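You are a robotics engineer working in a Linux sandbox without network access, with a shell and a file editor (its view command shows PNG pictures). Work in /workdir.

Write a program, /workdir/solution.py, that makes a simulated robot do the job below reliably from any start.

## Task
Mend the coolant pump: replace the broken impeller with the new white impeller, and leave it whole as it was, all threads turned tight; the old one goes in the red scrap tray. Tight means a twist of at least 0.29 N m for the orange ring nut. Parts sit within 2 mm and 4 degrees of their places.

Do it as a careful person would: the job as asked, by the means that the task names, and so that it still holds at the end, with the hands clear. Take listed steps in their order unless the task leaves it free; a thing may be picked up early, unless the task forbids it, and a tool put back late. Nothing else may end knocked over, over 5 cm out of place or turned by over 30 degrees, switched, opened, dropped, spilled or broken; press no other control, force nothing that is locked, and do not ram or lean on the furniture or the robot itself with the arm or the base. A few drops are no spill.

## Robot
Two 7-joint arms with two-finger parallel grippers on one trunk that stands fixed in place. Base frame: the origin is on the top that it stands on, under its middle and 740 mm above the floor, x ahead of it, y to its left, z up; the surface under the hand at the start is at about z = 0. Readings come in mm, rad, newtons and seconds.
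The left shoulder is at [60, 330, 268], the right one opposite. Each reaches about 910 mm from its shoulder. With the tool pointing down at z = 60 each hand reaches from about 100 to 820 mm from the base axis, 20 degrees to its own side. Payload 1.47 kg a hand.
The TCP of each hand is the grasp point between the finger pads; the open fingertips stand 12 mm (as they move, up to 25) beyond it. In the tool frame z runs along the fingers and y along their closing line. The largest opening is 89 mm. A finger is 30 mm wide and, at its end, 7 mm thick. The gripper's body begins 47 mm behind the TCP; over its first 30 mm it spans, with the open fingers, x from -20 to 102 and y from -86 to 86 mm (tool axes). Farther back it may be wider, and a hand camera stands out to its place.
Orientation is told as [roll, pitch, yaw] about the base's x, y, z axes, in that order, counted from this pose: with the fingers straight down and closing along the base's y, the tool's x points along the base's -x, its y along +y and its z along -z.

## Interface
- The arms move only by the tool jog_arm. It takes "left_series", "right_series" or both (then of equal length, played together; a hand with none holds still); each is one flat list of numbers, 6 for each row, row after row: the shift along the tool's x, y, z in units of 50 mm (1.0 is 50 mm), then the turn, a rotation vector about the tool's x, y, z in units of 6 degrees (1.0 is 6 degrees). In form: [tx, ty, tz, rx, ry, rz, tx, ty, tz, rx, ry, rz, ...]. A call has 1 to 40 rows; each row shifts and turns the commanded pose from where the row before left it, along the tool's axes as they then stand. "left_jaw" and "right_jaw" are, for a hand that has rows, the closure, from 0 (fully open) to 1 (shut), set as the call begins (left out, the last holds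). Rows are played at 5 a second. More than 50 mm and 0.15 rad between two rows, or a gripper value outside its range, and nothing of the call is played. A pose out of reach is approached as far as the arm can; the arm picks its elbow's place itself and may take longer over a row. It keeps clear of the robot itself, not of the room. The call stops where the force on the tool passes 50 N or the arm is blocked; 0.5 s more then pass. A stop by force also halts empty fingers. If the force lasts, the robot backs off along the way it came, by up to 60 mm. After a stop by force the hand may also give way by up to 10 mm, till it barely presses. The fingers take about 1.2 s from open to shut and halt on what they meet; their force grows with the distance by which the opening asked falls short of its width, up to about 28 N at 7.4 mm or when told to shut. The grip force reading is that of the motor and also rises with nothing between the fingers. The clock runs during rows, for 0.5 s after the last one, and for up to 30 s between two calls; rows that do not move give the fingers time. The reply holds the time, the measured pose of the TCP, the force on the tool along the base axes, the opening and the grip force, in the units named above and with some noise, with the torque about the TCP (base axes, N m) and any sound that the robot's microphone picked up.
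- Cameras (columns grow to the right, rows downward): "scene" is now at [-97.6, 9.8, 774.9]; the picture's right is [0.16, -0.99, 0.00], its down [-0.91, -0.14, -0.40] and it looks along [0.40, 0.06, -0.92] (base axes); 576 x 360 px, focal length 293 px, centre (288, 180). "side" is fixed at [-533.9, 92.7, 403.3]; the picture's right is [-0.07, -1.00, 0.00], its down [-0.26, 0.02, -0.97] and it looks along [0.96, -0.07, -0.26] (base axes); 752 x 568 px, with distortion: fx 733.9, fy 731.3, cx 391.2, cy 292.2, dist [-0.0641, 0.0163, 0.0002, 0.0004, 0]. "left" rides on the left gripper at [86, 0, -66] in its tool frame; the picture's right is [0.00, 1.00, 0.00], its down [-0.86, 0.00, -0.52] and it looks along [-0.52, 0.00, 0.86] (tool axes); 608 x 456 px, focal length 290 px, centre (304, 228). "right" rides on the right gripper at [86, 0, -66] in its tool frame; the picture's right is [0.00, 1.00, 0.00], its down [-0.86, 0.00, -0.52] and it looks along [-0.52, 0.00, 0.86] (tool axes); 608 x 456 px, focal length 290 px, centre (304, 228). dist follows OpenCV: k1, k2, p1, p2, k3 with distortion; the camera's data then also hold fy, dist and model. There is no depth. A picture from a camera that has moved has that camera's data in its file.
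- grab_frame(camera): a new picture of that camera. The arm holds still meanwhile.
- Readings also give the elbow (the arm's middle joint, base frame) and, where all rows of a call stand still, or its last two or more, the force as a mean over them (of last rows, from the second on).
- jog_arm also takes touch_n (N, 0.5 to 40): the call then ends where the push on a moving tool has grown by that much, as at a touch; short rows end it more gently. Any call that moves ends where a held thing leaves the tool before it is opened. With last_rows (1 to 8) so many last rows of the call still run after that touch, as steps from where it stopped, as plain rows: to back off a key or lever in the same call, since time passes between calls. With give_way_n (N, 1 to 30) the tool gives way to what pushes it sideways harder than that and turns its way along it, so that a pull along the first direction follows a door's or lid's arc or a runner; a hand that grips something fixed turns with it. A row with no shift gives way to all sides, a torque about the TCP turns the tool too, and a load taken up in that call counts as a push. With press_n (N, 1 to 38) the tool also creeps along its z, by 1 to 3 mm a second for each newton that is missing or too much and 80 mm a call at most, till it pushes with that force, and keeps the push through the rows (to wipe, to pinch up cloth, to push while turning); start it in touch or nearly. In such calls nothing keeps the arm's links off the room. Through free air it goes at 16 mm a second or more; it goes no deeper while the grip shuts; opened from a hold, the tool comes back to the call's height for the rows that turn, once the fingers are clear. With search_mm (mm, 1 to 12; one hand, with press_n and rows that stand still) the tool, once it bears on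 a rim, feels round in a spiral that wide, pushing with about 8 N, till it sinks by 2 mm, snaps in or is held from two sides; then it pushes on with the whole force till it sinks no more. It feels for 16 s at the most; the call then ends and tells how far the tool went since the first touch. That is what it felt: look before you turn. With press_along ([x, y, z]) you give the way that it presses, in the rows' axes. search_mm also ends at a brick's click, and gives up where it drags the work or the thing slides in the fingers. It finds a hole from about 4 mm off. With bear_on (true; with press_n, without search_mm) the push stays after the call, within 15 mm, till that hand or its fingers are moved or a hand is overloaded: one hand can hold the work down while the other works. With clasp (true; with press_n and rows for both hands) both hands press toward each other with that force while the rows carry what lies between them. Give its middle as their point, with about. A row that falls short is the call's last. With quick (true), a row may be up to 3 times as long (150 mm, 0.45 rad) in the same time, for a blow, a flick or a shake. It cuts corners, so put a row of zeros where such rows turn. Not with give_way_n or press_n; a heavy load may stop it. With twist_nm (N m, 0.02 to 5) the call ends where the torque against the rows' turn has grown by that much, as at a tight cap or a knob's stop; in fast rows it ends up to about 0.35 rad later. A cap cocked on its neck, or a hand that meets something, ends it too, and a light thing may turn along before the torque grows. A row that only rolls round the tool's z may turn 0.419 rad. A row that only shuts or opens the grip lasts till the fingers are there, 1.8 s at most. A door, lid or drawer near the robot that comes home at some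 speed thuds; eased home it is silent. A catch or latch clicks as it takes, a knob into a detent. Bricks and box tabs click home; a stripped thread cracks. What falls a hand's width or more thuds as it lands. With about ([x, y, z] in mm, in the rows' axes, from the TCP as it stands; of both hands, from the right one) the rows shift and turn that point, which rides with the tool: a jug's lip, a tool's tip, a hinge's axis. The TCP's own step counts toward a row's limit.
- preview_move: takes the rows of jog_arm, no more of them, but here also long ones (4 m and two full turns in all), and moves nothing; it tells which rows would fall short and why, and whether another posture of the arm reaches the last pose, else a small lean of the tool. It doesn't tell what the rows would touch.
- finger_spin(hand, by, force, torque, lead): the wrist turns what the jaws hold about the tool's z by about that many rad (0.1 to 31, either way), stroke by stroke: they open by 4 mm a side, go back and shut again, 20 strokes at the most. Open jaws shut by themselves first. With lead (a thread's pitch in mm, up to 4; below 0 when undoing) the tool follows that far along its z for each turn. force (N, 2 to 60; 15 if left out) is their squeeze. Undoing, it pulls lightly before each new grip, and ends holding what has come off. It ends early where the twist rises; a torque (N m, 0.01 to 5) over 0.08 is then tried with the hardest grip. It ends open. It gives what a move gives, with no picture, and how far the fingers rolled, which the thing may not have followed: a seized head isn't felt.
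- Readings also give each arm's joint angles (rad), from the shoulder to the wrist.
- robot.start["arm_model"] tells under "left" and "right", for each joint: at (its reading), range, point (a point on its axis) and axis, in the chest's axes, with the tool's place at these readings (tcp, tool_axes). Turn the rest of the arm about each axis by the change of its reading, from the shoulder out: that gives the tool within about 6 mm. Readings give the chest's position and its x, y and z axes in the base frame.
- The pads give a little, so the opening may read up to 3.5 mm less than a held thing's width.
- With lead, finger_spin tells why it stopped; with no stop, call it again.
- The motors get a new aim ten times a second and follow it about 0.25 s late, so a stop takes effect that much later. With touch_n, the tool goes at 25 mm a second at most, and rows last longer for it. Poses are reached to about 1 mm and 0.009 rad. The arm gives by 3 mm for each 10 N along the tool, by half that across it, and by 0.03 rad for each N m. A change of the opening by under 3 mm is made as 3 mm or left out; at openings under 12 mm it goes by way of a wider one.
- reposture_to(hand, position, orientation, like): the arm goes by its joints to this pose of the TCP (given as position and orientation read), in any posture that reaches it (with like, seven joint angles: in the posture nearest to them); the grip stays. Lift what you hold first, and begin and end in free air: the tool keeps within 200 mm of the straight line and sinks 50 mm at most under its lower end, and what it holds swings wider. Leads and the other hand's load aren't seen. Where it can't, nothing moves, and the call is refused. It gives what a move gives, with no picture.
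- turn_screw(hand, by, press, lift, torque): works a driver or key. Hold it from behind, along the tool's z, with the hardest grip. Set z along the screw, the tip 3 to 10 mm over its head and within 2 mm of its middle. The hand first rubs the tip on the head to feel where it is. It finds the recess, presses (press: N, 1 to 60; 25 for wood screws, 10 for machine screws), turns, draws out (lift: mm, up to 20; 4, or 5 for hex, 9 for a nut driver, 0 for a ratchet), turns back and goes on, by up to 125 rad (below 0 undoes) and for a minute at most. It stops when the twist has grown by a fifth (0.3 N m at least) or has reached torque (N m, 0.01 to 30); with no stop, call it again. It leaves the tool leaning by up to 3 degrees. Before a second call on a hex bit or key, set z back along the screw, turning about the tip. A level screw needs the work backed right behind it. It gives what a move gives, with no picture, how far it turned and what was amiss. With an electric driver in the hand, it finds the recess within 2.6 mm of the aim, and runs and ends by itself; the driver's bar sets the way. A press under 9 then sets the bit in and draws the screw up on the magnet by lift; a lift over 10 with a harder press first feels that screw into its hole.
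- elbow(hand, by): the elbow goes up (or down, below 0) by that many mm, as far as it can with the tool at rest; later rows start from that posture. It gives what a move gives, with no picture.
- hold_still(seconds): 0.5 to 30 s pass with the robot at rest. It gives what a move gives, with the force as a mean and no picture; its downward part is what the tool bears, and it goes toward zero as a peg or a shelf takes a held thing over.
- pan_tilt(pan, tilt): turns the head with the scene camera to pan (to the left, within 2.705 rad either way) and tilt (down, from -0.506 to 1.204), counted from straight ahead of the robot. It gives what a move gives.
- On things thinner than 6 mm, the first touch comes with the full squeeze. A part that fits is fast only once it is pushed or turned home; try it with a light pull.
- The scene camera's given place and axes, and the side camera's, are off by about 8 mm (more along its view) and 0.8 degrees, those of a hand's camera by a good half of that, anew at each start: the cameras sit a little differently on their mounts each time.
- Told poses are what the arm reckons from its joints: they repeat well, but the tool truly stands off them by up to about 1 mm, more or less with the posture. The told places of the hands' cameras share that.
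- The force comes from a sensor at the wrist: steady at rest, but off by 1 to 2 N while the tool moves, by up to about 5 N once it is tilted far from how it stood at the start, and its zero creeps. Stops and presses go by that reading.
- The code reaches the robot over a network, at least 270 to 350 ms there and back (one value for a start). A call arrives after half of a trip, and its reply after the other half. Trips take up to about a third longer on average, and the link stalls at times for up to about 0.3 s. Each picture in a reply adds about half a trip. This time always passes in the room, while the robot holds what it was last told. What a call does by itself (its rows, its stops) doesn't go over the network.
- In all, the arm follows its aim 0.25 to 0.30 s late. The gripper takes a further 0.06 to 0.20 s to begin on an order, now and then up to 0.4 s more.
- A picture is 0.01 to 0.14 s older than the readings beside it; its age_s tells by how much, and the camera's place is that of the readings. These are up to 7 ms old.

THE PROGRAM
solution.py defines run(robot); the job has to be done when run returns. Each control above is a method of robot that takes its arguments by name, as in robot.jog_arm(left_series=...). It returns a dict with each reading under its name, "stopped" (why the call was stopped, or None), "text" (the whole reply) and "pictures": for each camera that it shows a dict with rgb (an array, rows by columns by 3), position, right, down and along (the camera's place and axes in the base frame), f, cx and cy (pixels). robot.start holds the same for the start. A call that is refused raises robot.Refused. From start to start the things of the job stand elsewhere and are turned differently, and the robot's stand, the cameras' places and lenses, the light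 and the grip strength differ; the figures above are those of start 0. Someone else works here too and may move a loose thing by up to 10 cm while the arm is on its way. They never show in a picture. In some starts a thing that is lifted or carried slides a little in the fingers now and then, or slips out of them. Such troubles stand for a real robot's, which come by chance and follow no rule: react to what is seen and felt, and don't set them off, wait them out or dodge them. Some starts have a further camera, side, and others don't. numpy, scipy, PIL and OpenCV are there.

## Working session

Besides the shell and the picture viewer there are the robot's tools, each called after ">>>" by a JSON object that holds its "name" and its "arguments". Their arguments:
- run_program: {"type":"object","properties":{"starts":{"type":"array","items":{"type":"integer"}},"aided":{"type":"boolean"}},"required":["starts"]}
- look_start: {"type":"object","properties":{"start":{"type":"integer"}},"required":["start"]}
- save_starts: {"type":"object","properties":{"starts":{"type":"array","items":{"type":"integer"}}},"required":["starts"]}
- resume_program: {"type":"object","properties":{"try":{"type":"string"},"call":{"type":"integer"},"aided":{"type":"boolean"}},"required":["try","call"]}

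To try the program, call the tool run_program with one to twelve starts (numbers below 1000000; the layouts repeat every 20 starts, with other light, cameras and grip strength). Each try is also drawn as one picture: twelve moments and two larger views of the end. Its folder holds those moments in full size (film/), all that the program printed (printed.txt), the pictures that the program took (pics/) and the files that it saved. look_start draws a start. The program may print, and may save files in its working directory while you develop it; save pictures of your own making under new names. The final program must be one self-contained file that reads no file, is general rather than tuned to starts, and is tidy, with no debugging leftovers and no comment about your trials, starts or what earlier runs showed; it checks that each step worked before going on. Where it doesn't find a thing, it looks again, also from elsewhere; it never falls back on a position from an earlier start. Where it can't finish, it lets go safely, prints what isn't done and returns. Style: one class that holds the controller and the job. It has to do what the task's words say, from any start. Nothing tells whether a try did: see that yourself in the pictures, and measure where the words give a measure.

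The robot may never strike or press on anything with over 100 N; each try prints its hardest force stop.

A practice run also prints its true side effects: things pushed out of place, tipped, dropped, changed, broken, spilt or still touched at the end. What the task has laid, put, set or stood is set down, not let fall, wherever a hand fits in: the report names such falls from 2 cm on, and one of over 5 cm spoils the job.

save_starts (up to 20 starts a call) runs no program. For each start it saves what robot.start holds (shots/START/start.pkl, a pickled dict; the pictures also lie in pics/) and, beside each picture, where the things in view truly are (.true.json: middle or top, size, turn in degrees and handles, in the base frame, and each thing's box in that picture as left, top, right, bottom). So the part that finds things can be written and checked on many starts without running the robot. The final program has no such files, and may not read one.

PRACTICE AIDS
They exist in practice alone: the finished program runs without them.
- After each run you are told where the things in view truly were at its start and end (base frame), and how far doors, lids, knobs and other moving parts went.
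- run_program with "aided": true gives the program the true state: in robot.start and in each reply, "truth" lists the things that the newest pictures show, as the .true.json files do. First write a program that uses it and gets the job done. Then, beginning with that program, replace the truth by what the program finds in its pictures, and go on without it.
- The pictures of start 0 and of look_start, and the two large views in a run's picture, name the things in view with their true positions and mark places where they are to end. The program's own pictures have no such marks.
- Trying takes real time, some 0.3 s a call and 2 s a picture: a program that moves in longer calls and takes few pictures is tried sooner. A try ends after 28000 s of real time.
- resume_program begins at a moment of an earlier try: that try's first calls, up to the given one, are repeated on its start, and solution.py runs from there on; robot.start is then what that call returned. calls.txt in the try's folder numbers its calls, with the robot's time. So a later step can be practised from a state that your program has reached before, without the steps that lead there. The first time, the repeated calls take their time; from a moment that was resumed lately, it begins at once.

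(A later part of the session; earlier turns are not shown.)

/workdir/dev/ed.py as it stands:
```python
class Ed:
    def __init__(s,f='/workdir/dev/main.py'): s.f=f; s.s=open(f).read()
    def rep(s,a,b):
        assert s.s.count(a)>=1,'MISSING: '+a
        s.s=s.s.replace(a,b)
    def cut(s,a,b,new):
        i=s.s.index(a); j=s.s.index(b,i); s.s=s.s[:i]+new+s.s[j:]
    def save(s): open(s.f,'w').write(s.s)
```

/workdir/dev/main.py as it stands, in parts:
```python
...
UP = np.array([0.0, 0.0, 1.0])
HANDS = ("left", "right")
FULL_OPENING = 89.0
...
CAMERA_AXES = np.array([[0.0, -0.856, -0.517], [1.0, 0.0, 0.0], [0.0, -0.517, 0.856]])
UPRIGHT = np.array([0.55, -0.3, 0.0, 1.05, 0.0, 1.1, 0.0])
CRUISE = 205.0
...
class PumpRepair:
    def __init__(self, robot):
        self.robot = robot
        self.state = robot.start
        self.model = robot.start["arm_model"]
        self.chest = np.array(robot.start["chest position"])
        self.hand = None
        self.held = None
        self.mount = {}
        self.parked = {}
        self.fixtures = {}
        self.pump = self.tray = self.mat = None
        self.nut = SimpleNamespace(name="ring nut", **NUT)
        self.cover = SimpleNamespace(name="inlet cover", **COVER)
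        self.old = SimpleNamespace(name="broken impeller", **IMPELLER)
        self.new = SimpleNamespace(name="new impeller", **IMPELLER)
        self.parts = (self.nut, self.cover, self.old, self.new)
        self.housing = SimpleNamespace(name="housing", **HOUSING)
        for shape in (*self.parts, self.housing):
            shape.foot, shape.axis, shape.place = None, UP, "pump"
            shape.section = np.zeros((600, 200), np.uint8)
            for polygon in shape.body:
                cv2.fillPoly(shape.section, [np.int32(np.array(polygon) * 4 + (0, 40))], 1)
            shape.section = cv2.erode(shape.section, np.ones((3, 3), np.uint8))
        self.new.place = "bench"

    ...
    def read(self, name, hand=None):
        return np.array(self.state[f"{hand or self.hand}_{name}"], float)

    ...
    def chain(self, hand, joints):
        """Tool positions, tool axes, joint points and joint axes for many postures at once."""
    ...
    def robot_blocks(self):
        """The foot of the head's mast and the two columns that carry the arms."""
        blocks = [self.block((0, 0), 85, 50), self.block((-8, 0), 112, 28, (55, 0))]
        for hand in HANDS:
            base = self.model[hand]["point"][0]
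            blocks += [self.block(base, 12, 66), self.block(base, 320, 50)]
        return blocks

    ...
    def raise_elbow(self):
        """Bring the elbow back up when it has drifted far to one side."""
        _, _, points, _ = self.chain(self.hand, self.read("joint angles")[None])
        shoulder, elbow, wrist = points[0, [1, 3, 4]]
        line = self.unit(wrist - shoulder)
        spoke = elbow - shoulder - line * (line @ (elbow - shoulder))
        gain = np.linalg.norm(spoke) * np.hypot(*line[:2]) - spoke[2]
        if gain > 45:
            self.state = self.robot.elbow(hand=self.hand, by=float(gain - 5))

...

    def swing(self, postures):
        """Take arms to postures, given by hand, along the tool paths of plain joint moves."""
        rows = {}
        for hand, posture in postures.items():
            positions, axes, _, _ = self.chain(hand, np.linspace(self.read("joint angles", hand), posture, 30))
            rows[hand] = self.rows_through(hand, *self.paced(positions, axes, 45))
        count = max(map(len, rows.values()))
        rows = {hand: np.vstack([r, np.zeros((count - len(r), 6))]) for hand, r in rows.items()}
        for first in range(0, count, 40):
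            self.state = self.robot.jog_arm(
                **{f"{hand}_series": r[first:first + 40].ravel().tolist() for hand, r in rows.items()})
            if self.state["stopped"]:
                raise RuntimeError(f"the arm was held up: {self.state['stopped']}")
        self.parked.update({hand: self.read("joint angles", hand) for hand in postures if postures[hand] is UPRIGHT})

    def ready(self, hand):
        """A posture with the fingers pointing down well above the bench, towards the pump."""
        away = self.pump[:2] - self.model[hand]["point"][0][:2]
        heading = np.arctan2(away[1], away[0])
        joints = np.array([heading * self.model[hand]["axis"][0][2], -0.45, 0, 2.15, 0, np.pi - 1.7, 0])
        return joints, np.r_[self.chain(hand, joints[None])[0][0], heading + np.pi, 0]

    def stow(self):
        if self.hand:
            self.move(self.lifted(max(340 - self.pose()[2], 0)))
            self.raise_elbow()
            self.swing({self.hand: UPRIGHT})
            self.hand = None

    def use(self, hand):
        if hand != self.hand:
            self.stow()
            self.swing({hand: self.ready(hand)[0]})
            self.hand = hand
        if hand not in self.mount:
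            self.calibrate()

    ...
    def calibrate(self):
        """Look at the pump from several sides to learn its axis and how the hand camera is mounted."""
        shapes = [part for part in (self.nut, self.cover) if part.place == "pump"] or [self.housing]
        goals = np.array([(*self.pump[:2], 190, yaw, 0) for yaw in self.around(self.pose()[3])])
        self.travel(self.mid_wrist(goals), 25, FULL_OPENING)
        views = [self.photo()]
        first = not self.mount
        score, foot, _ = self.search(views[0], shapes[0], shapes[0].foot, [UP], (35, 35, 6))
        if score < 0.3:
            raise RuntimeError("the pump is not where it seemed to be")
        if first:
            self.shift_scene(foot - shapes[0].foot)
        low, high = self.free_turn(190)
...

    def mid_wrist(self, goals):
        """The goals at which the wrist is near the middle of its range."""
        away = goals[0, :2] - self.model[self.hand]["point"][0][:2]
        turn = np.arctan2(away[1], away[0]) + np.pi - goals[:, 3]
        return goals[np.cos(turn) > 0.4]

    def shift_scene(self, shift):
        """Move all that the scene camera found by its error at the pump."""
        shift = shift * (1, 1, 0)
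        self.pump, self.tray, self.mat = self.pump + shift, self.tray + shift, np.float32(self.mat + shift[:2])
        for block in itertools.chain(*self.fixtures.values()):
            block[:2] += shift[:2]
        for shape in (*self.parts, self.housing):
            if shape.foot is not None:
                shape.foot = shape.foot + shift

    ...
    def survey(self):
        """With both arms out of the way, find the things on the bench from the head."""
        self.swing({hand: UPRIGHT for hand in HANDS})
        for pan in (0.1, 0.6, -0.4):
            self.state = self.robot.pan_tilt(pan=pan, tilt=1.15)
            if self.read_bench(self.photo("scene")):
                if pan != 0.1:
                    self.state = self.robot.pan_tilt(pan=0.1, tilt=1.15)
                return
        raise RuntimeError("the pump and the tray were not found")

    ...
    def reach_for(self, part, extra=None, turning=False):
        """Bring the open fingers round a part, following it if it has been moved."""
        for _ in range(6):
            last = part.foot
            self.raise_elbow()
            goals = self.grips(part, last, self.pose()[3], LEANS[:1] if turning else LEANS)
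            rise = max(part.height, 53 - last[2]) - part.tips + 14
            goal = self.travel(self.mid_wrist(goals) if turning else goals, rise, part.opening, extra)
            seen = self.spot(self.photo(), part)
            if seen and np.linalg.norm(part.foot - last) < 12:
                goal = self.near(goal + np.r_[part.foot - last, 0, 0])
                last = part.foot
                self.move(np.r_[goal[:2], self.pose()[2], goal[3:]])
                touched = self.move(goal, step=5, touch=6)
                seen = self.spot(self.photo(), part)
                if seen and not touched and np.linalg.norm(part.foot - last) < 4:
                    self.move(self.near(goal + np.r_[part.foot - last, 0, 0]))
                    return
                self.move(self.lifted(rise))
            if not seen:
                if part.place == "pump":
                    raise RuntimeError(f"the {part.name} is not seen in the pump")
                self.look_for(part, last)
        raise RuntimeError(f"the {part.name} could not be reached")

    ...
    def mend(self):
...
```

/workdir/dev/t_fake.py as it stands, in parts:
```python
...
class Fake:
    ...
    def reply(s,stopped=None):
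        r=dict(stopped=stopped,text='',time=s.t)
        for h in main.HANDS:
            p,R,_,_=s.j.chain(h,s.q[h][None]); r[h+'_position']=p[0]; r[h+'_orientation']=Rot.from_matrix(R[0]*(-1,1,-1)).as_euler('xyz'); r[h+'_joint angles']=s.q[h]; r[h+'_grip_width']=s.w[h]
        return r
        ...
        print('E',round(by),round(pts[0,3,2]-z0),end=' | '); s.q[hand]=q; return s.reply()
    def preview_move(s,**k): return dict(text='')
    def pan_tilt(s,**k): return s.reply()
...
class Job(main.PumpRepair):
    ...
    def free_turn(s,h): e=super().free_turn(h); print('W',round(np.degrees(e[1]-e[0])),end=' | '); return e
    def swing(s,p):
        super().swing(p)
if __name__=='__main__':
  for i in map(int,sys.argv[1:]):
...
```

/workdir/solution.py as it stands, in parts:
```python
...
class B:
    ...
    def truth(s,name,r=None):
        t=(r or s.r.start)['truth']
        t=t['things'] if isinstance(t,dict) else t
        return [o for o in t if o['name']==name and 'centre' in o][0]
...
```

```bash
cd /workdir; python3 - <<'E'
import sys; sys.path.insert(0,'dev')
from ed import Ed
e=Ed()
e.rep("        if gain > 45:\n","        if gain > 45 and abs(self.read(\"joint angles\")[6]) < 2.1:\n")
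e.cut("    def mid_wrist(self","    def shift_scene","")
e.rep("self.mid_wrist(goals) if turning else goals","goals")
e.rep("self.travel(self.mid_wrist(goals), 25, FULL_OPENING)","self.travel(goals, 25, FULL_OPENING)")
e.cut("    def swing(self","    def ready(self",'''    def swing(self, hand, posture):
        """Take an arm to a posture by its joints, high above the bench."""
        tcp, axes, _, _ = self.chain(hand, posture[None])
        orientation = Rotation.from_matrix(axes[0] * (-1, 1, -1)).as_euler("xyz")
        self.state = self.robot.reposture_to(hand=hand, position=tcp[0].tolist(),
                                             orientation=orientation.tolist(), like=posture.tolist())
        if self.state["stopped"]:
            raise RuntimeError(f"the arm was held up: {self.state['stopped']}")

    def park(self, hand):
        self.swing(hand, UPRIGHT)
        self.parked[hand] = self.read("joint angles", hand)

''')
e.rep("self.swing({self.hand: UPRIGHT})","self.park(self.hand)")
e.rep("self.swing({hand: self.ready(hand)[0]})","self.swing(hand, self.ready(hand)[0])")
e.rep("        self.swing({hand: UPRIGHT for hand in HANDS})\n","        for hand in HANDS:\n            self.park(hand)\n")
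e.rep("            self.raise_elbow()\n            self.park","            self.park")
e.rep("UPRIGHT = np.array([0.55, -0.3, 0.0, 1.05, 0.0, 1.1, 0.0])","UPRIGHT = np.array([1.3, -0.3, -0.75, 0.95, 0.0, 1.1, 0.0])")
e.save()
e=Ed('dev/t_fake.py')
e.rep("    def preview_move","    def reposture_to(s,hand,like,**k): s.q[hand]=np.array(like); return s.reply()\n    def preview_move")
e.cut("    def swing(s,p)","if __name__","")
e.save()
E
cat > dev/aid.py <<'E'


import pickle, time, traceback
TRUE = {"ring nut": "orange ring nut", "inlet cover": "grey inlet cover", "broken impeller": "broken impeller", "new impeller": "white impeller"}
np.set_printoptions(precision=2, suppress=True, linewidth=220)


class Spy:
    def __init__(s, robot):
        s.r = robot; s.start = robot.start; s.Refused = robot.Refused; s.n = 0; s.truth = {}; s.job = None; s.note(robot.start); s.t = 0
    def note(s, r):
        s.fresh = {o["name"]: o for o in r.get("truth") or [] if "centre" in o}
        s.truth.update(s.fresh)
    def __getattr__(s, name):
        def call(**k):
            s.n += 1
            try:
                r = getattr(s.r, name)(**k)
            except s.r.Refused as e:
                print(f"   #{s.n} {name} REFUSED {e}"); raise
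            s.t = r.get("time", s.t)
            if name == "grab_frame": s.note(r); s.picture = r["pictures"][k["camera"]]
            ex = [x for x in r["text"].split("\n") if not x.startswith(("time", "left_", "right_", "chest", "head", "left joints", "right joints", "taken", "every row"))]
            if name in ("reposture_to", "elbow", "finger_spin"):
                h = k["hand"]; print(f"   #{s.n} {name} t={s.t} {h} p={r[h + '_position']} q={r[h + '_joint angles']}")
            if ex and not (len(ex) == 1 and "as much as was asked" in ex[0]): print(f"   #{s.n} {name}: {' / '.join(ex)[:260]}")
            return r
        return call


class Aided(PumpRepair):
    shots = []
    def say(s, *a): print(f"#{s.robot.n} t={s.robot.t:.0f}", *a)
    def photo(s, camera=None):
        v = super().photo(camera); p = dict(s.robot.picture); p["rgb"] = cv2.imencode(".png", p["rgb"])[1]
        s.shots.append(dict(n=s.robot.n, picture=p, camera=camera or s.hand, state={k: x for k, x in s.state.items() if k not in ("pictures", "truth")}, truth=dict(s.robot.fresh),
                            mount=dict(s.mount), by=[f.name for f in traceback.extract_stack()[-5:-1]], pump=s.pump, held=s.held and (s.held.name, s.held.in_hand),
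                            parts={p.name: (p.foot, p.axis, p.place) for p in s.parts}))
        return v
    def true(s, part):
        o = s.robot.fresh.get(TRUE[part.name]); return o and (np.array(o["centre"]), o["tilt"])
    def off(s, part, foot, axis):
        t = s.true(part)
        return t and f"err {foot + axis * part.height / 2 - t[0]} true {t[0]} tilt {np.degrees(np.arccos(min(1, axis[2]))):.1f}/{t[1]}"
    def leads(s, view):
        own = super().leads(view); t = s.robot.truth.get("white impeller")
        if not t or not USE_TRUTH: return own
        t = np.r_[t["centre"][:2], 0.]; s.say("leads", [(l - t)[:2].round().tolist() for l in own[:4]]); return [t]
    def calibrate(s):
        super().calibrate(); t = s.robot.truth.get("orange ring nut"); s.say("mount", s.mount[s.hand][:3], s.mount[s.hand][3:] * 1000, "pump", s.pump, t and t["centre"])
    def settle(s, view, shape, *a, **k):
        r = super().settle(view, shape, *a, **k); s.say(traceback.extract_stack()[-2].name, shape.name, f"score {r[0]:.2f}", r[1], s.off(shape, *r[1:])); return r
    def spot(s, view, part, *a):
        last = part.foot; ok = super().spot(view, part, *a); t = s.true(part)
        if USE_TRUTH and t and t[1] < 5:
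            foot = t[0] - UP * part.height / 2
            if not ok or np.linalg.norm(part.foot - foot) > 2.5:
                s.say("TRUTH USED", part.name, foot, "moved by", np.linalg.norm(foot - last).round()); part.foot, part.axis = foot, UP; return True
        return ok
    def travel(s, *a, **k):
        g = super().travel(*a, **k); s.say("travel", s.hand, g[:3].round(), np.degrees(g[3:]).round(), "q", s.read("joint angles")); return g
    def free_turn(s, *a):
        w = super().free_turn(*a); s.say("window", np.degrees(w).round()); return w
    def roll(s, angle, pitch=0.0, guard=None):
        r = super().roll(angle, pitch, guard)
        if pitch: s.say(f"roll {angle:.2f} stop={r} p", s.read("position"), "F", s.read("contact_force"), "T", s.read("torque")[2], "w", s.read("grip_width"))
        return r
    def lower_onto(s, *a):
        r = super().lower_onto(*a); s.say("lowered", r[0], f"high {r[1]:.1f} F", s.read("contact_force")); return r
    def close_on(s, part):
        super().close_on(part)
        if part is not s.nut or part.place != "pump": s.say("closed", part.name, s.read("grip_width"), part.in_hand[0], "F", s.read("contact_force"))


def run(robot):
    job = Aided(Spy(robot))
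    try:
        job.mend()
    except Exception:
        print(traceback.format_exc()[-900:])
        if job.hand:
            for k in range(2):
                job.photo("scene"); job.photo(job.hand); print("TRUTH", [(o["name"][:9], o["centre"], o["tilt"]) for o in job.robot.truth.values()]); job.state = job.robot.hold_still(seconds=2)
    finally:
        pickle.dump(job.shots, open("shots.pkl", "wb")); print("cpu", time.process_time())
E
cat > dev/mk.sh <<'E'
#!/bin/bash
cd /workdir; (cat dev/main.py; echo "USE_TRUTH = ${1:-True}"; cat dev/aid.py) > solution.py; python3 -c "import ast;ast.parse(open('solution.py').read())"
E
chmod +x dev/mk.sh; dev/mk.sh; python3 dev/t_fake.py 5 11
```

```text
START 5
l [170, -150] c1.1  | W 298 | l [293, -119] c0.5  | l [170, -150] c0.6  | l [293, -224] c0.3  | l [172, -145] c1.9 t-15 | l [175, 68] c1.5 t-15 | l [56, -98] c9.6 t-15 | l [173, -154] c4.6 t-15 | l [293, -224] c0.0  | l [170, -150] c2.1  | l [293, -119] c0.5  | l [170, -150] c2.4  | l [170, -150] c0.3  | W 321 | 
time 253 cpu 12
START 11
l [226, 57] c1.2  | W 321 | l [223, -97] c0.6  | l [226, 57] c0.5  | l [133, -142] c0.3  | l [226, 57] c0.1  | l [382, 213] c0.5  | l [61, 82] c10.4  | l [226, 57] c4.6  | l [133, -142] c0.7  | l [226, 57] c2.5  | l [223, -97] c0.7  | l [226, 57] c2.4  | l [226, 57] c0.3  | W 309 | 
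time 274 cpu 13
```

>>> {"name": "run_program", "arguments": {"starts": [1,3], "aided": true}}

```text
start 1: the program ran to its end; ended at 248 s after 131 calls; force stops 0; side effects: cp impeller is still touched; picture: runs/011_start1/film.png
truly, at the start (base frame, mm): white impeller middle [162.0, 111.0, 27.0], turned 162.0 degrees; grey inlet cover middle [156.0, -14.0, 135.0], turned -135.0 degrees; orange ring nut middle [156.0, -14.0, 120.0], turned -135.0 degrees; red scrap tray top [311.0, 141.0, 4.0], turned -135.0 degrees; leaflet middle [562.0, 28.0, 133.0], turned -130.0 degrees; red scrap tray middle [311.0, 141.0, 15.0], turned -135.0 degrees
truly, at the end (base frame, mm): white impeller middle [156.0, -15.0, 155.0], turned -48.0 degrees; grey inlet cover middle [302.0, -7.0, 21.0], turned -76.0 degrees; orange ring nut middle [182.0, -160.0, 9.0], turned -8.0 degrees; broken impeller middle [315.0, 149.0, 31.0], turned -135.0 degrees; red scrap tray top [311.0, 141.0, 4.0], turned -135.0 degrees; red scrap tray middle [311.0, 141.0, 15.0], turned -135.0 degrees; leaflet middle [562.0, 28.0, 133.0], turned -130.0 degrees
ilt 0.4/0
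#91 t=177 closed broken impeller 12.9 [ 0.29 -0.   61.81] F [ 0.2 -0.1  0.8]
#95 t=185 travel left [314. 147.  66.] [-126.    1.] q [ 0.57 -0.34  0.06  2.76  0.02  0.72  1.55]
#96 t=185 measure_load broken impeller score 0.70 [313.72 147.    49.22] err [0.93 0.6  1.64] true [314. 148.  74.] tilt 4.4/1
#100 t=193 lowered [314.51 148.02   4.  ] high 2.5 F [ 0.2 -0.2  0.9]
#103 t=197 spot broken impeller score 0.62 [315.01 149.13   3.87] err [ 0.02  0.13 -0.63] true [315. 149.  31.] tilt 0.0/0
#107 t=212 travel left [169.  95.  62.] [-427.    0.] q [ 1.95 -0.76 -0.94  2.9  -0.77  0.93 -2.6 ]
#108 t=212 spot new impeller score 0.19 [164.49 105.94  -0.07] err [ 2.53 -5.02 -0.57] true [162. 111.  27.] tilt 0.1/0
#108 t=212 TRUTH USED new impeller [162.  111.    0.5] moved by 17.0
#110 t=214 travel left [162. 111.  62.] [-66.   0.] q [ 1.9  -0.85 -0.91  2.95 -0.8   0.97 -2.59]
#111 t=214 spot new impeller score 0.64 [162.14 112.04   1.11] err [0.15 0.99 0.61] true [162. 111.  27.] tilt 0.1/0
#114 t=218 spot new impeller score 0.58 [161.98 112.15   0.6 ] err [-0.04  1.2   0.1 ] true [162. 111.  27.] tilt 0.1/0
#116 t=222 closed new impeller 12.9 [ 0.83 -0.   61.5 ] F [ 0.1 -0.2  0.3]
#120 t=233 travel left [156. -13. 146.] [84. -0.] q [ 1.55 -0.35 -0.23  2.5  -0.1   0.98 -0.31]
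#121 t=233 measure_load new impeller score 0.63 [155.42 -11.38 127.  ] err [ 0.22  0.77 -0.51] true [155. -13. 154.] tilt 1.7/0
#124 t=238 lowered [155.49 -13.9   84.  ] high 17.1 F [-0.1 -0.4  0. ]
Traceback (most recent call last):
  File "solution.py", line 1129, in run
    job.mend()
    ~~~~~~~~^^
  File "solution.py", line 1042, in mend
    self.bring(self.new, "pump")
    ~~~~~~~~~~^^^^^^^^^^^^^^^^^^
  File "solution.py", line 960, in bring
    self.put(part, place)
    ~~~~~~~~^^^^^^^^^^^^^
  File "solution.py", line 939, in put
    raise RuntimeError(f"the {part.name} did not come to rest where it should")
RuntimeError: the new impeller did not come to rest where it should

TRUTH [('white imp', [156.0, -15.0, 155.0], 1), ('grey inle', [302.0, -7.0, 21.0], 0), ('orange ri', [182.0, -160.0, 9.0], 0), ('leaflet', [562.0, 28.0, 133.0], 0), ('red scrap', [311.0, 141.0, 15.0], 0), ('broken im', [315.0, 149.0, 31.0], 0)]
TRUTH [('white imp', [156.0, -15.0, 155.0], 1), ('grey inle', [302.0, -7.0, 21.0], 0), ('orange ri', [182.0, -160.0, 9.0], 0), ('leaflet', [562.0, 28.0, 133.0], 0), ('red scrap', [311.0, 141.0, 15.0], 0), ('broken im', [315.0, 149.0, 31.0], 0)]
cpu 15.051185432

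start 3: the program ran to its end; ended at 170 s after 86 calls; force stops 0; side effects: cp cover is still touched; picture: runs/011_start3/film.png
truly, at the start (base frame, mm): white impeller middle [195.0, -133.0, 27.0], turned 155.0 degrees; grey inlet cover middle [170.0, 0.0, 135.0], turned -90.0 degrees; orange ring nut middle [170.0, 0.0, 120.0], turned -90.0 degrees; red scrap tray top [170.0, 220.0, 4.0], turned -90.0 degrees; leaflet middle [450.0, 357.0, 133.0], turned -64.0 degrees; red scrap tray middle [170.0, 220.0, 15.0], turned -90.0 degrees
truly, at the end (base frame, mm): white impeller middle [195.0, -133.0, 27.0], turned 155.0 degrees; grey inlet cover middle [292.0, -84.0, 56.0], turned -89.0 degrees; orange ring nut middle [292.0, 90.0, 9.0], turned 48.0 degrees; broken impeller middle [170.0, 0.0, 111.0], turned -90.0 degrees; red scrap tray top [170.0, 220.0, 4.0], turned -90.0 degrees; red scrap tray middle [170.0, 220.0, 15.0], turned -90.0 degrees
70.   0. 120.] tilt 0.4/0
#28 t=45 window [-270.   50.]
#33 t=58 roll 5.60 stop=False p [169.6  -0.2 138.4] F [ 0.8 -0.1  2.4] T -0.05 w 57.9
#38 t=73 roll 5.60 stop=False p [169.3   0.1 140. ] F [0.4 2.8 1.6] T -0.04 w 57.6
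#43 t=87 roll 5.60 stop=False p [169.5   0.2 140.7] F [0.1 1.  0.1] T -0.01 w 57.3
#48 t=102 roll 5.60 stop=False p [169.1  -0.8 142.3] F [-0.2  0.  -0.3] T 0.0 w 57.9
#53 t=114 travel right [291.  91.  25.] [-9. -0.] q [ 1.38  0.32 -0.31  2.2   0.16  0.64 -2.03]
#54 t=114 measure_load ring nut score 0.80 [292.04  89.05  29.24] err [-0.01  0.02 -1.76] true [292.  89.  40.] tilt 0.0/1
#58 t=122 lowered [291.95  90.65   0.  ] high -1.1 F [ 0.  -0.1  0.3]
#61 t=125 spot ring nut score 0.91 [291.04  90.16  -0.6 ] err [-0.96  0.14 -0.6 ] true [292.  90.   9.] tilt 0.2/0
#64 t=134 travel right [169.  -0. 151.] [-99.   0.] q [ 1.3  -0.38 -0.05  2.51 -0.02  1.   -0.14]
#65 t=134 spot inlet cover score 0.86 [169.38  -1.96 114.02] err [-0.63 -1.21 -0.5 ] true [170.   0. 135.] tilt 2.1/0
#68 t=139 spot inlet cover score 0.66 [168.94   0.12 113.69] err [-1.   -0.16 -0.81] true [170.   0. 135.] tilt 0.8/0
#70 t=143 closed inlet cover 22.5 [-0.19 -0.   36.41] F [ 2.2 -0.2  0.3]
#74 t=151 travel right [292. -89.  36.] [-99.  -1.] q [ 1.17 -0.14 -0.38  2.72 -0.12  0.56 -0.52]
#75 t=151 measure_load inlet cover score 0.72 [291.15 -95.83  24.96] err [-1.02 -5.39 -5.54] true [292. -91.  51.] tilt 1.6/1
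#79 t=159 lowered [291.95 -89.35   0.  ] high -3.7 F [ 0.3  0.2 -0.3]
Traceback (most recent call last):
  File "solution.py", line 1129, in run
    job.mend()
    ~~~~~~~~^^
  File "solution.py", line 1040, in mend
    self.bring(self.cover, "bench")
    ~~~~~~~~~~^^^^^^^^^^^^^^^^^^^^^
  File "solution.py", line 960, in bring
    self.put(part, place)
    ~~~~~~~~^^^^^^^^^^^^^
  File "solution.py", line 939, in put
    raise RuntimeError(f"the {part.name} did not come to rest where it should")
RuntimeError: the inlet cover did not come to rest where it should

TRUTH [('white imp', [195.0, -133.0, 27.0], 0), ('grey inle', [292.0, -84.0, 56.0], 3), ('orange ri', [292.0, 90.0, 9.0], 0), ('leaflet', [450.0, 357.0, 133.0], 0), ('red scrap', [170.0, 220.0, 15.0], 0), ('broken im', [170.0, 0.0, 111.0], 0)]
TRUTH [('white imp', [195.0, -133.0, 27.0], 0), ('grey inle', [292.0, -84.0, 56.0], 3), ('orange ri', [292.0, 90.0, 9.0], 0), ('leaflet', [450.0, 357.0, 133.0], 0), ('red scrap', [170.0, 220.0, 15.0], 0), ('broken im', [170.0, 0.0, 111.0], 0)]
cpu 9.938820611
```

```bash
cd /workdir; ls; ls dev runs; wc -l dev/main.py dev/aid.py; cat dev/mk.sh
```

```text
dev
pics
runs
shots
solution.py
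start0
dev:
aid.py
e1.py
e2.py
e3.py
e4.py
e5.py
e6.py
e7.py
e8.py
e9.py
ed.py
fit0.py
lib.py
main.py
mk.sh
model0.py
mont.py
pp.sh
t_fake.py
t_scene.py

runs:
002_start0
003_start0
004_start0
005_start0
006_start0
007_start0
008_start0
009_start0
010_start0
011_start1
011_start3
 1050 dev/main.py
   85 dev/aid.py
 1135 total
#!/bin/bash
cd /workdir; (cat dev/main.py; echo "USE_TRUTH = ${1:-True}"; cat dev/aid.py) > solution.py; python3 -c "import ast;ast.parse(open('solution.py').read())"
```

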